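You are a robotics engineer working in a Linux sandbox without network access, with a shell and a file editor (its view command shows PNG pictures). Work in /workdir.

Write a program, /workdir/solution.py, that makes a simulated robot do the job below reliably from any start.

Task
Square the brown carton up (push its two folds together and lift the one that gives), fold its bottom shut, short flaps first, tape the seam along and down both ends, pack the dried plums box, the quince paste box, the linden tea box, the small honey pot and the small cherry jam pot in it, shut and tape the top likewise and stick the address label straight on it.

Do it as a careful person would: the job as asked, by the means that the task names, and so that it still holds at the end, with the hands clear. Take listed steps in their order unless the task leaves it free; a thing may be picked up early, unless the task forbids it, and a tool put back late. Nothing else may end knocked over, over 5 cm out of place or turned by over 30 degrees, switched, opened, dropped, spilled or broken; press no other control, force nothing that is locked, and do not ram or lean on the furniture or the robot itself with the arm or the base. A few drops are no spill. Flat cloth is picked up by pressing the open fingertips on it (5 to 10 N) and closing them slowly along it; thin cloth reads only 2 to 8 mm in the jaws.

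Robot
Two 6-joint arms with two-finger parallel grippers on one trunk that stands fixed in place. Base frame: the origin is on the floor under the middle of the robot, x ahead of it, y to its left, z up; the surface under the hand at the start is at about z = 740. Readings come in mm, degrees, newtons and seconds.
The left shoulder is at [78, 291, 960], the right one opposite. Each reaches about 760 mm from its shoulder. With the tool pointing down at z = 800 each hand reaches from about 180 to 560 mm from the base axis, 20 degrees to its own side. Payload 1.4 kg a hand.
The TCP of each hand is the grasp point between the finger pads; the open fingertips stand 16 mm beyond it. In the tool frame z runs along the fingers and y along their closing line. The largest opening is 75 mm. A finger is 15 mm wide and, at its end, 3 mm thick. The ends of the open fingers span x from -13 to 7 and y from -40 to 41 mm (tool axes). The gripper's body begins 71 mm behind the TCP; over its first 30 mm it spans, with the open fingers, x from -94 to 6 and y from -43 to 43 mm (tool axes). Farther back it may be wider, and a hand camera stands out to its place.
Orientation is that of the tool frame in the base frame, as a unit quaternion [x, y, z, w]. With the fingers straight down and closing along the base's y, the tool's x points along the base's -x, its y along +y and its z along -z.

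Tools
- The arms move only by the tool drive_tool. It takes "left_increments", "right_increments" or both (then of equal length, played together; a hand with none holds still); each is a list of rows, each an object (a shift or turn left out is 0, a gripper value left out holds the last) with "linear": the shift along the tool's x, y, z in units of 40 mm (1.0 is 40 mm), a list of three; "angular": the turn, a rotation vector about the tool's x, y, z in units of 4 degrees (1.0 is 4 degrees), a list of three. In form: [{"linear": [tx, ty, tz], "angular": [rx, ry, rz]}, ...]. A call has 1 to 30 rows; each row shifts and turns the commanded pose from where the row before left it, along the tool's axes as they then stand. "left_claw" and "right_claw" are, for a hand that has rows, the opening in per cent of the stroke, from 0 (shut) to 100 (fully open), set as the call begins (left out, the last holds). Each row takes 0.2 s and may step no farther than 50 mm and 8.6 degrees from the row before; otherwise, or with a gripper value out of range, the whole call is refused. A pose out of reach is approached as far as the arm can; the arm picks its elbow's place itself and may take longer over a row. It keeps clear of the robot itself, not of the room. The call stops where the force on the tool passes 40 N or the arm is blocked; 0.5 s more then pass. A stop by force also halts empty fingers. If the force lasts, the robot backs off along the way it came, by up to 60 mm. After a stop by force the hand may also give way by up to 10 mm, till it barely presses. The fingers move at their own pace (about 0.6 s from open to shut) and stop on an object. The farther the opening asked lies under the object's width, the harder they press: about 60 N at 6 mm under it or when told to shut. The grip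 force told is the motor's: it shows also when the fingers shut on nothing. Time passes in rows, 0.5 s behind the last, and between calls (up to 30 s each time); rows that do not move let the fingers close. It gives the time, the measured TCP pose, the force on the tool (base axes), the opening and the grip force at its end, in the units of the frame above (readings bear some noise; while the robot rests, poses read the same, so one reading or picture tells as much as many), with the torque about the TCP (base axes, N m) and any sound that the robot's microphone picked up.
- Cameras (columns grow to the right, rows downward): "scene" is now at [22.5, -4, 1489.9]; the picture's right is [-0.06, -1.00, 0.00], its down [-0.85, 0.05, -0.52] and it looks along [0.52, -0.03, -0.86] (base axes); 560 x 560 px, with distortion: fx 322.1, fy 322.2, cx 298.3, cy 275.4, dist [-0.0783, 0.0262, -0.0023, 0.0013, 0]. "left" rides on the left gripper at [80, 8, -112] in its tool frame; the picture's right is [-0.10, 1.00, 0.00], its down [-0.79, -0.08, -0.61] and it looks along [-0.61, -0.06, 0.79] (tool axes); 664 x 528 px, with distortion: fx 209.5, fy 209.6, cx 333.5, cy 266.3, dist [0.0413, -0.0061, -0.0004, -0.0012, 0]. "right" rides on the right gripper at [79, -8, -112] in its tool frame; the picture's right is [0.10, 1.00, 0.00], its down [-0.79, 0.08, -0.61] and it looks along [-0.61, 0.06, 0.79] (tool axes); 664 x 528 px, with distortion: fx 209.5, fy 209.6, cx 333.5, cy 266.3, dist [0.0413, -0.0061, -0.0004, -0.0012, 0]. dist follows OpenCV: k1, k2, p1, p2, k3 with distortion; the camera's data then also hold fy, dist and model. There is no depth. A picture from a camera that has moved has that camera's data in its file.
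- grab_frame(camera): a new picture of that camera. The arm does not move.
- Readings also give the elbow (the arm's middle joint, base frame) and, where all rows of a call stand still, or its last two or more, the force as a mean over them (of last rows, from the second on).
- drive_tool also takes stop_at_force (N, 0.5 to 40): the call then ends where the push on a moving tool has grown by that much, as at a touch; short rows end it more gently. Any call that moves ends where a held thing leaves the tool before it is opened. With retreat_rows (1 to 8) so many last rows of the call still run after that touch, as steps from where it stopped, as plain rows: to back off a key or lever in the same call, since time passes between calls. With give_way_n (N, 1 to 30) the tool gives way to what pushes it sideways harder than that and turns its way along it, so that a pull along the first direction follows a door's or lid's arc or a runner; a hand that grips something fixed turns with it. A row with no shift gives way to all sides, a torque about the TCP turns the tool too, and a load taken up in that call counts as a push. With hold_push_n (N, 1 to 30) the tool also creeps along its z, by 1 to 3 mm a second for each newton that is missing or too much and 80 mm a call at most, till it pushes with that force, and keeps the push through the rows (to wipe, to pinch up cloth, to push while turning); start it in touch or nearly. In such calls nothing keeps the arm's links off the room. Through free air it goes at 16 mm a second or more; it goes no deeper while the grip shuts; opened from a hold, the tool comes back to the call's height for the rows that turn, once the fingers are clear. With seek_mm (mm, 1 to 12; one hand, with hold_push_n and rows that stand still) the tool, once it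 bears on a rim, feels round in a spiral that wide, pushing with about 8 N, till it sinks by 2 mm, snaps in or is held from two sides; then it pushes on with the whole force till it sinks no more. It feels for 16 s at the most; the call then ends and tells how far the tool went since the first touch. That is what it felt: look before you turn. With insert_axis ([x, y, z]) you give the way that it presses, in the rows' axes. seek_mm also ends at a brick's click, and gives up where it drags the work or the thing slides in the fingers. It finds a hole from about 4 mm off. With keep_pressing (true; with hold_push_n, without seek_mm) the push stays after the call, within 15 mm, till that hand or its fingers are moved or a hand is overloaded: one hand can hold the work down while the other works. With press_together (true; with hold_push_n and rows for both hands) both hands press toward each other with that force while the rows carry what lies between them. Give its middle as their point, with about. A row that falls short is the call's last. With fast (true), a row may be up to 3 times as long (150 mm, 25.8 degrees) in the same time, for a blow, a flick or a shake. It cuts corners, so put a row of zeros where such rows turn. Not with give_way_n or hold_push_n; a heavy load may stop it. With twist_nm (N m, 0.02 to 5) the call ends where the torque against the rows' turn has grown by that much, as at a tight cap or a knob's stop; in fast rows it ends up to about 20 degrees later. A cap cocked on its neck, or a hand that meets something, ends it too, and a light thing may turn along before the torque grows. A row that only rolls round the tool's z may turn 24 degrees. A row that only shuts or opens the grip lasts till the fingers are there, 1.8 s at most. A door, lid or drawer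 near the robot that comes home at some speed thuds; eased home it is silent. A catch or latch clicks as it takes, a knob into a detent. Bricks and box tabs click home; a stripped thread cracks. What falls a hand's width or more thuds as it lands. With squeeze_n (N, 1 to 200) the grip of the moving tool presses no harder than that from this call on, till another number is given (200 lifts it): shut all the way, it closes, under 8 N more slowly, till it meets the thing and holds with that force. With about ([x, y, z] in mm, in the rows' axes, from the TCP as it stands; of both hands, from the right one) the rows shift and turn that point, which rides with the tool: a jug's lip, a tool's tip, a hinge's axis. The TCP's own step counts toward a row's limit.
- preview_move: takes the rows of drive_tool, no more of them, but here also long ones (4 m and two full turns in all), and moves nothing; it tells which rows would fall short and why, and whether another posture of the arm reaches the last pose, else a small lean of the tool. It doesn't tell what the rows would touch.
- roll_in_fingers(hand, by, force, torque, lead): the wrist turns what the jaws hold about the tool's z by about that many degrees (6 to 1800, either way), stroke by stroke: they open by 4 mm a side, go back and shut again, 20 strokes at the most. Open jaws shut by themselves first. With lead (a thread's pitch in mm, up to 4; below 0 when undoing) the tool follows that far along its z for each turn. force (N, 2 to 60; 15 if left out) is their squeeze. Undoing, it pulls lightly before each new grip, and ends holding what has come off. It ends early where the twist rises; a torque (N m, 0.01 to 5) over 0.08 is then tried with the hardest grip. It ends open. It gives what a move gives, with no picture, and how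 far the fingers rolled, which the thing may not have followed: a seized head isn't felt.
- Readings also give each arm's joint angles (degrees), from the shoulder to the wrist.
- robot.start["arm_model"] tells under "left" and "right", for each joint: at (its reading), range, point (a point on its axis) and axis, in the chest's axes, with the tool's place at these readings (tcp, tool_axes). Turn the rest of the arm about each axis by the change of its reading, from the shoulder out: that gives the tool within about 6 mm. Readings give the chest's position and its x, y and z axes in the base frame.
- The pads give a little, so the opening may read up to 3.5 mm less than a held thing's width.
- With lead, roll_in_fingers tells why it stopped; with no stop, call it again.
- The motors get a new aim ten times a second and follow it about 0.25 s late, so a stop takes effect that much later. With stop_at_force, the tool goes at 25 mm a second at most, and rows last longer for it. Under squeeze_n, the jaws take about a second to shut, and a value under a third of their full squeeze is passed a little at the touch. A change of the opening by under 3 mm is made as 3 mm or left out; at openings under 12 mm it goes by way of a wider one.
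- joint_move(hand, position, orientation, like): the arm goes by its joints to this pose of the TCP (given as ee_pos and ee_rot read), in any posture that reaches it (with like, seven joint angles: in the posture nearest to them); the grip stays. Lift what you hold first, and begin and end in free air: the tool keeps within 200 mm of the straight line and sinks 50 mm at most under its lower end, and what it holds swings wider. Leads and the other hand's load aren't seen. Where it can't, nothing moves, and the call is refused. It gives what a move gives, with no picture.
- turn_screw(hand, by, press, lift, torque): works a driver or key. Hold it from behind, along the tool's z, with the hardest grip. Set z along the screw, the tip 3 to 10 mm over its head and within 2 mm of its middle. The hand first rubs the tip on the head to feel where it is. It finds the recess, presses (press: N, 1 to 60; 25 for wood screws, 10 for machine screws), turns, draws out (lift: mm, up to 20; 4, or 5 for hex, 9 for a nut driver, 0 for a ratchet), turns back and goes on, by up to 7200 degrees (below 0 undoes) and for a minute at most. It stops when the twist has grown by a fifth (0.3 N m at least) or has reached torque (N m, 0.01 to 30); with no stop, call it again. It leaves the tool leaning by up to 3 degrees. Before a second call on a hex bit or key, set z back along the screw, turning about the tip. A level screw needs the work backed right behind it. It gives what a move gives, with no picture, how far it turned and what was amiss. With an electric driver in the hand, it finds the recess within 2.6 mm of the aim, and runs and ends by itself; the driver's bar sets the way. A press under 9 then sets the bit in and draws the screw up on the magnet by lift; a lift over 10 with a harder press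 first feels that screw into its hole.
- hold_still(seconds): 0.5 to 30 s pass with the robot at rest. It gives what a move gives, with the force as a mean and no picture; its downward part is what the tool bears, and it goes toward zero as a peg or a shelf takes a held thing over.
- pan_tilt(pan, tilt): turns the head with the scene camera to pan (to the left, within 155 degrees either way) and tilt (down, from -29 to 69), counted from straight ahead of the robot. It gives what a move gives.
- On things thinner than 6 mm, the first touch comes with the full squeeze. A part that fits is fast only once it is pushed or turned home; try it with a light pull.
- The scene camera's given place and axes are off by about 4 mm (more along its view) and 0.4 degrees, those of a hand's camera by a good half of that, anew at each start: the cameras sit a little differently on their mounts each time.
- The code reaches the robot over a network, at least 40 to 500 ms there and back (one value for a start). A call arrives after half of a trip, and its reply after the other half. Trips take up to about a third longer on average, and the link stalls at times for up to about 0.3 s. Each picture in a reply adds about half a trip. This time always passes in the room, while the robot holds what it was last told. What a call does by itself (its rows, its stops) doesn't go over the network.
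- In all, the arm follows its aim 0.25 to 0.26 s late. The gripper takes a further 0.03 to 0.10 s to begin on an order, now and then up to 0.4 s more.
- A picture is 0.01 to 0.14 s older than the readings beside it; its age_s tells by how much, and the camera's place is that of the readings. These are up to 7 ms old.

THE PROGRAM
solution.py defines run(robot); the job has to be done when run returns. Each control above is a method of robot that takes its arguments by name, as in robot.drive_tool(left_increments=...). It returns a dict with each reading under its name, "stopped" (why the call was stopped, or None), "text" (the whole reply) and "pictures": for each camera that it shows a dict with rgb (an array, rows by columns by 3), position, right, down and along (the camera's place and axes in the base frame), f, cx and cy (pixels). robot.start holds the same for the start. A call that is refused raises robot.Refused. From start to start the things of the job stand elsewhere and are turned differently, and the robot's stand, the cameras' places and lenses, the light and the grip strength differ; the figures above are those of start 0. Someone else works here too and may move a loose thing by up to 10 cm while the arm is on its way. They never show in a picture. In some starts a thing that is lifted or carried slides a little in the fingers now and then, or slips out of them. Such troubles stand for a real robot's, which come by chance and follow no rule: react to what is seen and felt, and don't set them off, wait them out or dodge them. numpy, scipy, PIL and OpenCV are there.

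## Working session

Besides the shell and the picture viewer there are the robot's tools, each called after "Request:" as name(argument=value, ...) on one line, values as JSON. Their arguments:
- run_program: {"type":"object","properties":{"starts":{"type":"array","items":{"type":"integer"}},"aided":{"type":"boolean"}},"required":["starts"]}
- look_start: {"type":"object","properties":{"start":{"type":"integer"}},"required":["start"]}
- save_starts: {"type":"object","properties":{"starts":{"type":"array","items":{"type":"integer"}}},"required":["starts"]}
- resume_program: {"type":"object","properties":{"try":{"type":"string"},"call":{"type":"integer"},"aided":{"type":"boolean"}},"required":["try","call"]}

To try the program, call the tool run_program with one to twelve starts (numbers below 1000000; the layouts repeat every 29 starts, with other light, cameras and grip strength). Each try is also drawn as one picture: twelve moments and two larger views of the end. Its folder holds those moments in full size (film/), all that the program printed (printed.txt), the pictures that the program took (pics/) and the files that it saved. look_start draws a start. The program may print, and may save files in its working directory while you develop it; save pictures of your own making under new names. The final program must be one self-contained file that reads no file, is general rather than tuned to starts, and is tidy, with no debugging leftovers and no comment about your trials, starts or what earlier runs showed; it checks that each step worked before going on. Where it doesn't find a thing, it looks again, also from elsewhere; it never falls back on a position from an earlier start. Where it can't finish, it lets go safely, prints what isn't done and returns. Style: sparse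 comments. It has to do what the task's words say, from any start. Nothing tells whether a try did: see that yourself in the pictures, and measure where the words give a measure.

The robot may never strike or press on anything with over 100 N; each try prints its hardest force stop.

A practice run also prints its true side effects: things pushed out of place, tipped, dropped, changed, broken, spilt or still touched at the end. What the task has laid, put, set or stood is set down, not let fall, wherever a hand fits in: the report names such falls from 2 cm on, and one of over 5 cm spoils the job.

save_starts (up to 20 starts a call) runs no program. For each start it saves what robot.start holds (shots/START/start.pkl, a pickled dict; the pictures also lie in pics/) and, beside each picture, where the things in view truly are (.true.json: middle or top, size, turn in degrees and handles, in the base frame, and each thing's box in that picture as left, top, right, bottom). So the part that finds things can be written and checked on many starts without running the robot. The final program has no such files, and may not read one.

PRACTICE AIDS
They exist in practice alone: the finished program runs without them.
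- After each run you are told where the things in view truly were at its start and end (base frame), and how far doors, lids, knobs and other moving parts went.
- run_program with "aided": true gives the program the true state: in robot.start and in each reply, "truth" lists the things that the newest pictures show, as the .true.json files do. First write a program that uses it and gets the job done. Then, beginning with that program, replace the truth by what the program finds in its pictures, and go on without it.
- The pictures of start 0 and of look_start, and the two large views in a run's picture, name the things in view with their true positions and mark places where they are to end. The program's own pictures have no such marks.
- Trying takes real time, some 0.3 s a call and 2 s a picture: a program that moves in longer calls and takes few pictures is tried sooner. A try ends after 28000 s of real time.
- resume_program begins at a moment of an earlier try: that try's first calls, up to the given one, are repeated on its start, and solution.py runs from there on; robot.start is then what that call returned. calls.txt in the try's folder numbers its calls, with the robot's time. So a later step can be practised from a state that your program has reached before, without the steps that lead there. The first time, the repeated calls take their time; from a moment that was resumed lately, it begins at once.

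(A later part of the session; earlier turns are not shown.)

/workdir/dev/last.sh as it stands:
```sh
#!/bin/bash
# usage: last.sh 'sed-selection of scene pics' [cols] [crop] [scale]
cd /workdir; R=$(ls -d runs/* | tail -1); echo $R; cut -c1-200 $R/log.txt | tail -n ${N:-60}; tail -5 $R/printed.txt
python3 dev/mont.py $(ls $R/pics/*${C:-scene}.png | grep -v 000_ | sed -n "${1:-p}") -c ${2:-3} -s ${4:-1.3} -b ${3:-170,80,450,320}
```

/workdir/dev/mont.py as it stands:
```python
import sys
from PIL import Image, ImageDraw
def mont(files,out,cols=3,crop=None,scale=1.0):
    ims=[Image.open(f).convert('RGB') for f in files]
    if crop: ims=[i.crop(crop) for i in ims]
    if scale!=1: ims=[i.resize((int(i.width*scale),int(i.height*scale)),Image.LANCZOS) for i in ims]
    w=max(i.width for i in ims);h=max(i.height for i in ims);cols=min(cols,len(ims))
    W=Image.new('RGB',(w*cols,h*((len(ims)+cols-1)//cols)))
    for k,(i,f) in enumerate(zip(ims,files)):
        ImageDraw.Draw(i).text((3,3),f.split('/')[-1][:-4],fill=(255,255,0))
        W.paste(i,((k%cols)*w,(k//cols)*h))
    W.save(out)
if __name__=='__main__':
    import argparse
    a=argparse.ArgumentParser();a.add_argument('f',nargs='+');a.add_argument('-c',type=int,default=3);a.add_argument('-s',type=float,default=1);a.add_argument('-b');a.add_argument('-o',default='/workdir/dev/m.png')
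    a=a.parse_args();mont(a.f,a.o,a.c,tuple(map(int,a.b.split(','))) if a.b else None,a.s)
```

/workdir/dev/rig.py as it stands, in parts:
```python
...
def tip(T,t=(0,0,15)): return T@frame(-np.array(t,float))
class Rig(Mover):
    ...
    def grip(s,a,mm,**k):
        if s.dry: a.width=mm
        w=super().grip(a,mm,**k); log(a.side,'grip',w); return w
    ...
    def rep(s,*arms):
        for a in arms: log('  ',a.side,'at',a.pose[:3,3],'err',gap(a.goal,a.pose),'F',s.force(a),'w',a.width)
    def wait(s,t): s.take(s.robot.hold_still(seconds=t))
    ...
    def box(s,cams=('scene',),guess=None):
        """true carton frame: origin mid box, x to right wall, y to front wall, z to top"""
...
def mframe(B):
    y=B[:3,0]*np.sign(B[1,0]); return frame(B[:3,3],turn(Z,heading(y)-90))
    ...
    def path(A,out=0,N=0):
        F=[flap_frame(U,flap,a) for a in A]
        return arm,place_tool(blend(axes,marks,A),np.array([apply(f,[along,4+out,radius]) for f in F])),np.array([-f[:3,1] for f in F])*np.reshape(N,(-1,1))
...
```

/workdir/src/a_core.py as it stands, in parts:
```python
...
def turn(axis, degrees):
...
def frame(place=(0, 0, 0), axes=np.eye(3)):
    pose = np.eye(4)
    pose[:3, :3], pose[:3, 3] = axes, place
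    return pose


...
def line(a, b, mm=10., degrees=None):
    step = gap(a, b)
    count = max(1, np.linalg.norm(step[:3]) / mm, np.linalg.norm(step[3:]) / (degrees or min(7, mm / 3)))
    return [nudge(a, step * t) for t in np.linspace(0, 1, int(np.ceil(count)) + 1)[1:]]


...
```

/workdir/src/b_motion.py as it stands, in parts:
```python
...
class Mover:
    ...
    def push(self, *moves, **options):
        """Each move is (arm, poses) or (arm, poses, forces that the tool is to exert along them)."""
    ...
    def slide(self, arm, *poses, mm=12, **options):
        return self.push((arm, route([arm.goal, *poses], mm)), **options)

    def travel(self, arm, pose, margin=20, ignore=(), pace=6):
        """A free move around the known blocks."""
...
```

Request:
resume_program(try="036_start12", call=138, aided=true)

```text
start 12: the program ran to its end; ended at 342 s after 53 calls; force stops 0; side effects: none; picture: runs/038_start12/film.png
truly, at the start (base frame, mm): brown carton middle [440.0, 25.0, 742.0], turned -90.0 degrees; dried plums box middle [327.0, 244.0, 758.0], turned 77.0 degrees; brown carton inside top [395.0, 25.0, 818.0], turned -90.0 degrees; quince paste box middle [357.0, 420.0, 754.0], turned -6.0 degrees; linden tea box middle [530.0, 435.0, 760.0], turned -176.0 degrees; small honey pot middle [483.0, -488.0, 761.0], turned 83.0 degrees; small cherry jam pot middle [563.0, -473.0, 761.0], turned 130.0 degrees; address label middle [550.0, 240.0, 815.0], turned -90.0 degrees; red tape gun middle [456.0, -341.0, 769.0], turned 2.0 degrees; brown carton left bottom flap middle [355.0, 60.0, 748.0], turned to 0.0 degrees (shut 90.0, open 0.0); brown carton front bottom flap middle [351.0, 25.0, 742.0], turned to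 0.0 degrees (shut 90.0, open 0.0); brown carton left wall middle [440.0, 60.0, 748.0], turned to 2.0 degrees (shut 90.0, open 0.0); brown carton right bottom flap middle [355.0, -160.0, 744.0], turned to -0.0 degrees (shut 90.0, open 0.0); brown carton left top flap middle [525.0, 60.0, 748.0], turned to 0.0 degrees (shut 90.0, open 0.0); brown carton back bottom flap middle [351.0, -125.0, 751.0], turned to 0.0 degrees (shut 90.0, open 0.0); label feeder middle [576.0, 240.0, 777.0], turned -90.0 degrees
truly, at the end (base frame, mm): brown carton middle [325.0, -87.0, 866.0], turned -73.0 degrees; dried plums box middle [327.0, 244.0, 758.0], turned 77.0 degrees; brown carton inside top [399.0, -65.0, 911.0], turned -73.0 degrees; linden tea box middle [530.0, 435.0, 760.0], turned -176.0 degrees; small honey pot middle [483.0, -488.0, 761.0], turned 83.0 degrees; small cherry jam pot middle [563.0, -473.0, 761.0], turned 130.0 degrees; address label middle [550.0, 240.0, 815.0], turned -90.0 degrees; brown carton back bottom flap middle [448.0, -56.0, 944.0], turned to 45.5 degrees (shut 90.0, open 0.0); brown carton front bottom flap middle [326.0, -86.0, 955.0], turned to 1.4 degrees (shut 90.0, open 0.0); brown carton right bottom flap middle [422.0, -138.0, 914.0], turned to 88.5 degrees (shut 90.0, open 0.0); brown carton left bottom flap middle [378.0, 3.0, 917.0], turned to 84.4 degrees (shut 90.0, open 0.0); brown carton back wall middle [474.0, -48.0, 866.0], turned to 92.3 degrees (shut 90.0, open 0.0); brown carton right wall middle [432.0, -175.0, 866.0], turned to 87.7 degrees (shut 90.0, open 0.0); brown carton left wall middle [368.0, 40.0, 866.0], turned to 87.7 degrees (shut 90.0, open 0.0); brown carton back top flap middle [473.0, -49.0, 778.0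], turned to 1.5 degrees (shut 90.0, open 0.0); brown carton front top flap middle [325.0, -87.0, 778.0], turned to -0.3 degrees (shut 90.0, open 0.0)
truly, parts that move: brown carton left bottom flap turns from 90 (shut) to 0 (open) degrees: 0 at the start, 0 to 88.9 on the way, 84.4 at the end; brown carton front bottom flap turns from 90 (shut) to 0 (open) degrees: 0 at the start, 0 to 12.3 on the way, 1.4 at the end; brown carton left wall turns from 90 (shut) to 0 (open) degrees: 2 at the start, 2 to 89.4 on the way, 87.7 at the end; brown carton right bottom flap turns from 90 (shut) to 0 (open) degrees: -0 at the start, -0 to 89.5 on the way, 88.5 at the end; brown carton left top flap turns from 90 (shut) to 0 (open) degrees: 0 at the start, 0 to 1.3 on the way, 1.3 at the end; brown carton back bottom flap turns from 90 (shut) to 0 (open) degrees: 0 at the start, 0 to 82.2 on the way, 45.5 at the end; brown carton right wall turns from 90 (shut) to 0 (open) degrees: 89.3 at the start, 87.4 to 89.4 on the way, 87.7 at the end; brown carton back wall turns from 90 (shut) to 0 (open) degrees: 90.7 at the start, 90.6 to 92.6 on the way, 92.3 at the end
```

```bash
cd /workdir; dev/last.sh '8p;11p;14,$p' 4 170,70,470,340 1.0 | sed 's/x \[.*res....//'; grep hold $(ls -d runs/* | tail -1)/calls.txt | tail -2
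```

```text
runs/038_start12
resumed /workdir/runs/037_start12/state.pkl
#0 t=284 BOX a=89.3 [350.8 -90.7 866.1]  lb=81 rb=83
left (0, -1) [22.  16.4 19.1 16.7] (lean 36 to -90, x to -141) (lean 48 to -110, x to -145) (lean 48 to -110, x to -175) (lean 48 to -110, x to 163)
right (0, 1) [22.  18.3 21.1 17. ] (lean 48 to 30, x to 130) (lean 48 to 30, x to 130) (lean 48 to 30, x to 130) (lean 48 to 30, x to 130)
#1 t=302 BOX a=89.3 [350.8 -90.6 866.3]  lb=81 rb=83
#2 t=304 BOX a=88.0 [350.2 -89.4 868.9]  bb=4 fb=4 lb=81 rb=83
     6 N 3.0 [ 0.4  7.3 57.2] [-3.5  6.  48.9] [ 0.4 -3.1  0.4] [ 4.6 -7.2 -4.4]
#3 t=307 BOX a=88.3 [351.4 -88.9 868.3]  bb=8 fb=7 lb=81 rb=83
     12 N 3.9 [-0.5  9.8 54.9] [-4.   6.2 45. ] [ 0.5 -4.5  0.7] [ 4.1 -7.9 -3.2]
#4 t=309 BOX a=88.6 [352.1 -89.  867.2]  bb=12 fb=8 lb=81 rb=83
     18 N 5.3 [-1.1 11.4 51.8] [-6.   6.4 39.2] [ 0.4 -6.5  1. ] [  4.7 -10.6  -3.1]
#5 t=312 BOX a=89.0 [351.7 -89.7 866.2]  bb=16 fb=11 ft=2 lb=81 rb=83
     24 N 7.0 [-1.1 12.3 49.5] [-7.2  6.1 32.4] [ 1.1 -7.9  1.3] [  4.6 -12.4  -2. ]
#6 t=315 BOX a=89.4 [353.8 -89.3 866.2]  bb=21 fb=12 lb=81 rb=84
     32 N 8.9 [-0.5 14.9 48.2] [-7.8  5.2 23.8] [  2.4 -11.4   0.3] [  4.8 -15.9  -1.1]
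#7 t=317 BOX a=89.3 [354.8 -89.1 866.2]  bb=24 bt=2 fb=11 lb=82 rb=84
     40 N 11.0 [-0.2 19.6 45.7] [-7.6  2.1 12.3] [  2.4 -15.5   0.3] [  4.3 -18.5   0.4]
#8 t=320 BOX a=88.9 [359.1 -85.6 866.2]  bb=65 bt=3 fb=6 ft=-2 lb=88 rb=89
     50 N 13.4 [-1.3 -8.2 43.2] [-12.2 -10.4   0.4] [-1.  -9.9  2.3] [  3.3 -16.8   1.3]
#9 t=322 BOX a=88.7 [366.1 -82.9 866. ]  bb=71 bt=8 fb=5 ft=-7 lb=88 rb=89
     60 N 8.7 [-1.6 -2.4 37.8] [-11.1 -14.3   8.6] [ 0.5 -7.4  2.6] [  5.4 -16.8   3.5]
#10 t=325 BOX a=87.4 [374.1 -77.2 865.9]  bb=76 bt=10 fb=3 ft=-4 lb=88 rb=89
     70 N 4.4 [-0.2  3.2 31.3] [ -8.1 -15.4  20. ] [ 1.3 -5.5  3.7] [  7.1 -16.1   6.8]
#11 t=327 BOX a=87.4 [386.7 -71.5 866.2]  bb=82 bt=5 fb=2 ft=-2 lb=89 rb=90
     80 N 0.9 [ 2.3  6.2 32.5] [ -3.9 -12.9  34.5] [ 1.7 -4.4  4.3] [  6.2 -10.8   8.2]
WARN line 13 arms 30
#12 t=330 BOX a=87.4 [398.8 -66.9 866.2]  bb=78 bt=3 fb=2 ft=-2 lb=89 rb=89
     90 N 0.0 [ 7.2  8.5 44.3] [-0.2 -7.1 48.5] [ 0.2 -2.5  2.3] [ 5.4 -8.5  8.4]
WARN line 13 arms 29
#13 t=333 BOX a=87.4 [400.4 -66.1 866.2]  bb=80 bt=3 fb=2 ft=-2 lb=89 rb=89
     93 N 0.0 [ 6.6  8.  44.8] [ 0.4 -4.4 50.1] [ 0.1 -2.3  2.2] [  6.8 -10.5  10.9]
WARN line 19 arms 30
#14 t=340 BOX a=87.7 [398.9 -64.7 866.3]  bb=46 lb=84 rb=88
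187 334.6 s hold_still
191 341.5 s hold_still
```

View /workdir/dev/m.png

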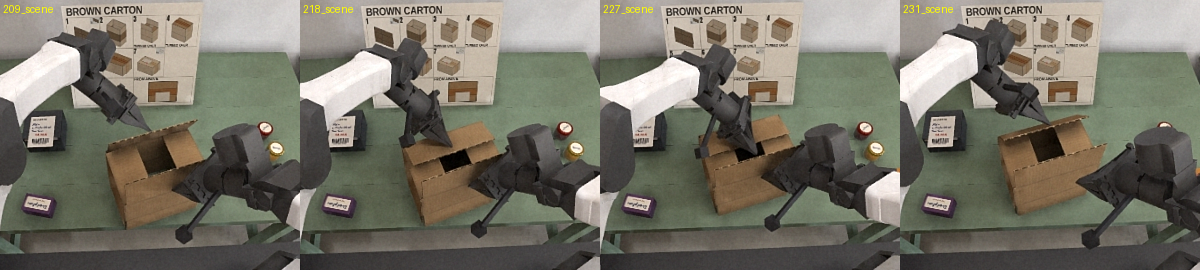

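```bash
cd /workdir
cat > solution.py <<'E'
import sys; sys.path.insert(0,'/workdir/dev')
from rig import *
def palm(M,h,g,out=0,beta=50):
    s=SIGN[h]; d=turn(Y,-g)@-Z; z=np.cos(np.radians(beta))*d-s*np.sin(np.radians(beta))*Y
    x=-s*np.cos(np.radians(beta))*Y-np.sin(np.radians(beta))*d
    return M@tip(frame([0,s*(113+out),0],np.c_[x,np.cross(z,x),z]),(6,0,15))
def run(robot):
    b=Rig(robot); L,R=b.left,b.right
    M=frame([0,0,15])@mframe(b.box()); g=10
    for a in(L,R): b.grip(a,70); b.travel(a,palm(M,a.side,g,35,55)); b.slide(a,palm(M,a.side,g,6,55))
    def mv(Ms,N,**k):
        b.push(*[(a,[palm(m,a.side,g,0,55) for m in Ms],np.outer(np.broadcast_to(N,len(Ms)),-SIGN[a.side]*M[:3,1])) for a in(L,R)],**k)
    mv([M]*5,np.linspace(0,8,5)); b.box(); b.rep(L,R)
    U=frame([0,0,40])@M
    for k in range(2):
        mv(line(M,U,10),8,rest=0)
        for i in range(3): b.box(); b.wait(.5)
        b.rep(L,R)
        mv(line(U,M,10),8); b.box()
E
python3 dev/dry.py 36 138 2>&1 | tail -8
```

```text
TROUBLE the left hand cannot reach a pose [('solution.py', 10), ('b_motion.py', 97)]
row 0 of 1 q [ 21.6   6.7 161.  -32.6  52.9 136.7] at [309.2  67.6 884.8]
```

```bash
cd /workdir; ls; wc -l src/*.py dev/*.py
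```

```text
dev
pics
runs
shots
solution.py
src
start0
  267 src/a_core.py
  151 src/b_motion.py
   95 src/c_stroke.py
   71 dev/calfit.py
   17 dev/calmodel.py
   43 dev/calmodel2.py
   11 dev/cam.py
   33 dev/dry.py
   37 dev/kin.py
   37 dev/layouts.py
   41 dev/lib0.py
   16 dev/mont.py
    7 dev/q.py
  119 dev/rig.py
  143 dev/rig0.py
   98 dev/steps.py
   12 dev/summ.py
   16 dev/view.py
 1214 total
```

```bash
cd /workdir; cat src/a_core.py src/b_motion.py
```

```text
import itertools

import cv2
import numpy as np
from scipy import ndimage
from scipy.spatial.transform import Rotation, Slerp

TABLE = 740.0
X, Y, Z = np.eye(3)
SIDES = ('left', 'right')
SIGN = {'left': 1, 'right': -1}
JOINTS = [0, 1, 3, 4, 5, 6]
STIFFNESS = np.array([80., 80, 80, 10, 10, 10])          # N m per radian
UPPER_ARM, FOREARM, HAND_LINK, ELBOW_KINK = 264., 252.2, 74., 13.76
WRIST = np.array([-44., 0, -166.3])                      # where the last two joint axes meet, in the tool frame
DEADBAND = np.array([.22, .9, .72, .7, .8, .58])         # degrees that friction holds a joint back
LINK_BALLS = 17


class Trouble(Exception):
    pass


# ---------------------------------------------------------------- geometry

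def unit(v):
    return np.asarray(v, float) / np.linalg.norm(v)


def turn(axis, degrees):
    x, y, z = unit(axis)
    c, s = np.cos(np.radians(degrees)), np.sin(np.radians(degrees))
    k = 1 - c
    return np.array([[c + x * x * k, x * y * k - z * s, x * z * k + y * s],
                     [x * y * k + z * s, c + y * y * k, y * z * k - x * s],
                     [x * z * k - y * s, y * z * k + x * s, c + z * z * k]])


def frame(place=(0, 0, 0), axes=np.eye(3)):
    pose = np.eye(4)
    pose[:3, :3], pose[:3, 3] = axes, place
    return pose


def apply(pose, points):
    return np.asarray(points, float) @ pose[:3, :3].T + pose[:3, 3]


def inverse(pose):
    return frame(-pose[:3, :3].T @ pose[:3, 3], pose[:3, :3].T)


def swing(point, axis, degrees):
    axes = turn(axis, degrees)
    return frame(point - axes @ np.asarray(point, float), axes)


def nudge(pose, step):
    """The pose shifted by step[:3] mm and turned in place by step[3:] degrees, in base axes."""
    return frame(pose[:3, 3] + step[:3], cv2.Rodrigues(np.radians(step[3:]))[0] @ pose[:3, :3])


def gap(a, b):
    """The step that nudges pose a to pose b."""
    spin = Rotation.from_matrix(b[:3, :3] @ a[:3, :3].T).as_rotvec(degrees=True)
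    return np.r_[b[:3, 3] - a[:3, 3], spin]


def pointing(along, closing):
    """Tool axes with the fingers along one direction, closing along another."""
    z = unit(along)
    y = unit(closing - z * (z @ closing))
    return np.c_[np.cross(y, z), y, z]


def line(a, b, mm=10., degrees=None):
    step = gap(a, b)
    count = max(1, np.linalg.norm(step[:3]) / mm, np.linalg.norm(step[3:]) / (degrees or min(7, mm / 3)))
    return [nudge(a, step * t) for t in np.linspace(0, 1, int(np.ceil(count)) + 1)[1:]]


def route(poses, mm=10., degrees=None):
    return [p for a, b in zip(poses, poses[1:]) for p in line(a, b, mm, degrees)]


def wrap(degrees, period=360.):
    return (degrees + period / 2) % period - period / 2


def heading(v):
    return np.degrees(np.arctan2(v[1], v[0]))


def level(degrees):
    return np.array([np.cos(np.radians(degrees)), np.sin(np.radians(degrees)), 0])


DOWN = pointing(-Z, Y)


# ---------------------------------------------------------------- arms

class Arm:
    """One arm. Poses and joint angles are true ones unless they are called read or sent."""

    def __init__(self, start, side):
        model = start['arm_model'][side]
        chest = frame(start['chest position'], Rotation.from_matrix(np.array(start['chest axes']).T).as_matrix())
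        self.side = side
        self.zero = np.array(model['at'])[JOINTS]
        self.limits = np.array(model['range'])[JOINTS] + [2, -2]
        self.limits[2, 0] = 22
        self.points = apply(chest, np.array(model['point'])[JOINTS])
        self.axes = np.array([unit(chest[:3, :3] @ a) for a in np.array(model['axis'])[JOINTS]])
        self.tool = chest @ frame(model['tcp'], Rotation.from_matrix(np.array(model['tool_axes']).T).as_matrix())
        self.offset = np.zeros(6)
        self.weight, self.middle, self.load = 0., np.zeros(3), np.zeros((0, 4))      # what is held, in the tool frame
        self.read(start)
        self.lens = inverse(self.read_pose) @ camera_pose(start['pictures'][side])
        self.reset()

    def read(self, reply):
        self.read_pose = frame(reply[self.side + '_ee_pos'], Rotation.from_quat(reply[self.side + '_ee_rot']).as_matrix())
        self.read_q = np.array(reply[self.side + '_joint angles'])[JOINTS]
        self.width = reply[self.side + '_gripper_width']

    def reset(self):
        self.sent, self.sent_q = self.read_pose, self.read_q
        self.aim, self.rub, self.lead = self.q, np.zeros(6), np.zeros(6)

    @property
    def q(self):
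        return self.read_q + self.offset

    @property
    def pose(self):
        return self.forward(self.q) @ inverse(self.forward(self.read_q)) @ self.read_pose

    @property
    def goal(self):
        return self.forward(self.aim)

    def links(self, q):
        """Tool pose, joint places and joint axes for one or many sets of joint angles."""
        angles = np.radians(np.asarray(q) - self.zero)
        pose = np.broadcast_to(np.eye(4), (*angles.shape[:-1], 4, 4)).copy()
        axes, place, points, directions = pose[..., :3, :3], pose[..., :3, 3], [], []
        for point, axis, angle in zip(self.points, self.axes, np.moveaxis(angles, -1, 0)):
            points.append(axes @ point + place)
            directions.append(axes @ axis)
            cross, angle = np.cross(np.eye(3), axis), angle[..., None, None]
            axes[:] = axes @ (np.eye(3) + np.sin(angle) * cross + (1 - np.cos(angle)) * (cross @ cross))
            place[:] = points[-1] - axes @ point
        return pose @ self.tool, np.stack(points, -2), np.stack(directions, -2)

    def forward(self, q):
        return self.links(q)[0]

    def balls(self, q):
        """The room that hand, load and arm take, for each row of joint angles."""
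        poses, points, _ = self.links(np.reshape(q, (-1, 6)))
        hand = np.vstack([hand_balls(self.width), self.load])
        centres = hand[:, :3] @ poses[:, :3, :3].transpose(0, 2, 1) + poses[:, None, :3, 3]
        wrist = poses[:, :3, 3] + poses[:, :3, :3] @ WRIST
        bones = [points[:, 1] - Z * 40, points[:, 2], points[:, 3], wrist]
        links = [np.linspace(a, b, n, axis=1) for a, b, n in zip(bones, bones[1:], (7, 7, 3))]
        centres = np.concatenate([*links, centres], 1)
        radii = np.r_[np.full(LINK_BALLS, 42.), hand[:, 3]]
        return np.concatenate([centres, np.broadcast_to(radii[:, None], (len(poses), len(radii), 1))], -1)

    def jacobian(self, q, point=(0, 0, 0)):
        pose, points, directions = self.links(q)
        point = apply(pose, point)
        return pose, np.vstack([np.cross(directions, point - points).T, directions.T])

    def joints(self, poses):
        """Joint angles for many poses, and how many degrees each pose is from the nearest limit."""
        poses = np.asarray(poses)
        axes = poses[..., :3, :3]
        wrist = poses[..., :3, 3] + axes @ WRIST - self.points[0] * [1, 1, 0]
        pan = np.arctan2(wrist[..., 1], wrist[..., 0])
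        out = np.stack([np.cos(pan), np.sin(pan), 0 * pan], -1)
        side = np.cross(Z, out)
        along = axes[..., 2]
        dip = np.arctan2(-along[..., 2], (along * out).sum(-1))
        reach = np.hypot(wrist[..., 0], wrist[..., 1]) - 20 - HAND_LINK * np.cos(dip)
        rise = wrist[..., 2] - self.points[1, 2] + HAND_LINK * np.sin(dip)
        span = np.hypot(reach, rise)
        bend = np.arccos(np.clip((span ** 2 - UPPER_ARM ** 2 - FOREARM ** 2) / (2 * UPPER_ARM * FOREARM), -1, 1))
        shoulder = np.arctan2(reach, rise) - np.arctan2(FOREARM * np.sin(bend), UPPER_ARM + FOREARM * np.cos(bend))
        below = -out * np.sin(dip)[..., None] - Z * np.cos(dip)[..., None]
        roll = np.arctan2(-(below * axes[..., 1]).sum(-1), (below * axes[..., 0]).sum(-1))
        sway = np.arcsin(np.clip((along * side).sum(-1), -1, 1))
        mirror = -SIGN[self.side]
        q = np.degrees(np.stack([pan * mirror, shoulder, bend, dip - shoulder - bend, -sway * mirror, roll * mirror], -1))
        q = wrap(q + [0, 0, ELBOW_KINK, 90 - ELBOW_KINK, 90, 0])
        read = q - self.offset
        return q, np.minimum(read - self.limits[:, 0], self.limits[:, 1] - read).min(-1)

    def solve(self, poses):
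        """Joint angles for a pose or a path, or None where any of it is out of reach."""
        q, room = self.joints(poses)
        return q if room.min() >= 0 else None

    def give(self, q, force, point=(0, 0, 0)):
        """How far the command has to lead the joints to push with this force at a point of the tool."""
        return np.degrees(self.jacobian(q, point)[1][:3].T @ force / 1000 / STIFFNESS)

    def rows(self, path, leads):
        """Rows for a joint path; the command runs ahead of each joint by its friction."""
        rows = []
        for q, lead in zip(path, leads):
            self.rub = np.clip(self.rub + (q - self.aim) / .15, -1, 1)
            self.aim, self.lead = q, lead
            if self.weight:
                lead = lead + self.give(q, Z * self.weight, self.middle)
            low, high = (self.limits + [-1.5, 1.5]).T
            self.sent_q = np.clip(q - self.offset + lead + self.rub * DEADBAND, low, high)
            steps = []
            for pose in line(self.sent, self.forward(self.sent_q), 48, 8.4):
                step = gap(self.sent, pose).reshape(2, 3) @ self.sent[:3, :3]
                steps.append({'linear': (step[0] / 40).tolist(), 'angular': (step[1] / 4).tolist()})
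                self.sent = pose
            rows.append(steps)
        return rows


def camera_pose(picture):
    axes = np.c_[picture['right'], picture['down'], picture['along']]
    return frame(picture['position'], Rotation.from_matrix(axes).as_matrix())


# ---------------------------------------------------------------- room taken by the arms

def chain(a, b, radius, count):
    return np.c_[np.linspace(a, b, count), np.broadcast_to(radius, count)]


def hand_balls(width):
    """The hand as balls (x, y, z, radius) in the tool frame."""
    parts = [chain([-44, 0, -105], [-44, 0, -185], 32, 4), chain([-50, 0, -180], [-85, 0, -180], 33, 2),
             chain([0, 0, -125], [70, 0, -122], 10, 5), chain([83, 0, -118], [83, 0, -118], 24, 1)]
    for y in (-30, -10, 10, 30):
        parts.append(chain([-7, y, -78], [-81, y, -78], 15, 5))
    for z, back, thick in ((13, -9, 3), (4, -14, 6), (-7, -23, 9), (-20, -35, 12), (-36, -57, 17), (-54, -94, 23)):
        r = thick / 2
        for side in (-1, 1):
            y = side * (width / 2 + r)
            parts.append(chain([6 - r, y, z], [back + r, y, z], r, 3 + (z < -30) + (z < -50)))
    return np.vstack(parts)


def box_distance(balls, pose, half):
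    reach = np.abs((balls[..., :3] - pose[:3, 3]) @ pose[:3, :3]) - half
    return np.linalg.norm(np.maximum(reach, 0), axis=-1) + np.minimum(reach.max(-1), 0) - balls[..., 3]


def ball_distance(a, b):
    between = np.linalg.norm(a[..., :, None, :3] - b[..., None, :, :3], axis=-1) - a[..., :, None, 3] - b[..., None, :, 3]
    return between.min((-1, -2))


def block(pose, size):
    return pose, np.asarray(size, float) / 2


BODY = [block(frame([31, 0, 872]), [208, 830, 40]), block(frame([-37, 0, 1200]), [90, 90, 700])]
from a_core import *


# ---------------------------------------------------------------- moving

class Mover:
    """Both arms, and the blocks that free moves keep clear of."""

    def __init__(self, robot):
        self.robot, self.reply = robot, robot.start
        self.arms = {side: Arm(robot.start, side) for side in SIDES}
        self.left, self.right = self.arms['left'], self.arms['right']
        self.blocks = {'table': [block(frame([650, 0, TABLE - 50]), [800, 2000, 100])]}
        self.dice = np.random.default_rng(0)

    def take(self, reply):
        self.reply = reply
        for arm in self.arms.values():
            arm.read(reply)
        return reply

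    def other(self, arm):
        return self.right if arm is self.left else self.left

    def self_room(self, balls):
        hand = balls[:, LINK_BALLS:]
        body = np.min([box_distance(hand, *b).min(-1) for b in BODY], 0)
        return np.minimum(body - 30, ball_distance(hand, balls[:, :5]) - 15)

    def room(self, arm, q, margin=20, ignore=(), alone=False):
        """For each row of joint angles, the clearance in mm beyond the margins."""
        balls = arm.balls(q)
        room = [self.self_room(balls)]
        if not alone:
            other = self.other(arm)
            room.append(ball_distance(balls, other.balls(other.aim)) - 35)
        for name, blocks in self.blocks.items():
            if name not in ignore:
                room += [box_distance(balls, *b).min(-1) - margin for b in blocks]
        return np.min(room, 0)

    def drive(self, paths, leads=None, rest=2, **options):
        """Plays joint paths, one for each arm that moves; False if a force stopped them."""
        count = max(map(len, paths.values())) + rest
        saved = {arm: dict(vars(arm)) for arm in paths}
        steps = {}
        for arm, path in paths.items():
            lead = (leads or {}).get(arm, [arm.lead])
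            steps[arm] = arm.rows(padded(path, count), padded(lead, count))
        rows = {arm: [] for arm in paths}
        for i in range(count):
            longest = max(len(s[i]) for s in steps.values())
            for arm in paths:
                rows[arm] += steps[arm][i] + [{}] * (longest - len(steps[arm][i]))
        count = len(rows[arm])
        for i, part in enumerate(np.array_split(np.arange(count), -(-count // 30))):
            call = {arm.side + '_increments': [rows[arm][k] for k in part] for arm in paths}
            verdict = self.robot.preview_move(**call)['text']
            if 'fall short' in verdict:
                for arm in paths:
                    vars(arm).update(saved[arm])
                    if i:
                        self.anchor(arm)
                raise Trouble(verdict)
            reply = self.take(self.robot.drive_tool(**call, **options))
            if reply['stopped']:
                for arm in paths:
                    arm.reset()
                return False
        return True

    def anchor(self, arm):
        """Makes the robot's commanded pose known again."""
        arm.read(self.reply)
        arm.reset()
        spin = Rotation.from_matrix(arm.sent[:3, :3]).as_quat()
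        self.take(self.robot.joint_move(hand=arm.side, position=arm.sent[:3, 3].tolist(), orientation=spin.tolist()))

    def push(self, *moves, **options):
        """Each move is (arm, poses) or (arm, poses, forces that the tool is to exert along them)."""
        paths, leads = {}, {}
        for arm, poses, *forces in moves:
            paths[arm] = arm.solve(poses)
            if paths[arm] is None:
                raise Trouble('the %s hand cannot reach along its path' % arm.side)
            forces = np.broadcast_to(forces[0] if forces else 0., (len(poses), 3))
            leads[arm] = [arm.give(q, force) for q, force in zip(paths[arm], forces)]
        return self.drive(paths, leads, **options)

    def slide(self, arm, *poses, mm=12, **options):
        return self.push((arm, route([arm.goal, *poses], mm)), **options)

    def travel(self, arm, pose, margin=20, ignore=(), pace=6):
        """A free move around the known blocks."""
        goal = arm.solve(pose) if np.ndim(pose) == 2 else np.array(pose, float)
        if goal is None:
            raise Trouble('the %s hand cannot reach a pose' % arm.side)
        ends = np.minimum(self.room(arm, [arm.aim, goal], margin, ignore), 0)

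        def free(a, b):
            path = joint_line(a, b, 2.5)
            near = np.linalg.norm(arm.forward(path)[:, None, :3, 3] - arm.forward([arm.aim, goal])[:, :3, 3], axis=-1)
            return (self.room(arm, path, margin, ignore) >= np.minimum(ends - 2 + near / 5, 0).min(-1)).all()

        for stops in self.detours(arm, goal, free):
            path = np.vstack([joint_line(a, b, pace) for a, b in zip(stops, stops[1:])])
            if not self.drive({arm: path}, {arm: [np.zeros(6)]}):
                raise Trouble('the %s hand met something on its way' % arm.side)
            return
        raise Trouble('no free way for the %s hand' % arm.side)

    def detours(self, arm, goal, free):
        start = arm.aim
        if free(start, goal):
            yield [start, goal]
        spread = self.dice.normal(size=(500, 6)) * [14, 18, 20, 22, 15, 20] * self.dice.uniform(.3, 2, (500, 1))
        vias = start + (goal - start) * self.dice.uniform(size=(500, 1)) + spread + [0, -10, -8, 0, 0, 0]
        vias = np.clip(vias, *(arm.limits + arm.offset[:, None] + [3, -3]).T)
        vias = vias[self.room(arm, vias) > 0]
        cost = sum(np.linalg.norm((vias - end) * [1.5, 1.5, 1, .7, .5, .3], axis=1) for end in (start, goal))
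        outs, ins = [], []
        for via in vias[np.argsort(cost)]:
            leaves, arrives = free(start, via), free(via, goal)
            if leaves and arrives:
                yield [start, via, goal]
            outs += [via] * int(leaves)
            ins += [via] * int(arrives)
        for a, b in itertools.product(outs[:20], ins[:20]):
            if free(a, b):
                yield [start, a, b, goal]

    def grip(self, arm, mm, **options):
        self.take(self.robot.drive_tool(**{arm.side + '_increments': [{}], arm.side + '_claw': mm / .75}, **options))
        return arm.width

    def settle(self, arm, times=2):
        """Takes out what friction and sag have left of the error, in free air."""
        for _ in range(times):
            error = arm.aim - arm.q
            off = np.abs(error) > .15
            behind = np.sign(arm.sent_q - arm.read_q - arm.lead) == np.sign(error)
            arm.rub = np.where(off, np.sign(error), arm.rub)
            self.drive({arm: [arm.aim]}, {arm: [arm.lead + error * (off & behind)]}, rest=1)


def padded(rows, count):
    return list(rows) + [rows[-1]] * (count - len(rows))


def joint_line(a, b, degrees):
    return np.linspace(a, b, int(np.abs((b - a) * [1.3, 1.3, 1, .8, .8, .6]).max() / degrees) + 2)[1:]
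```

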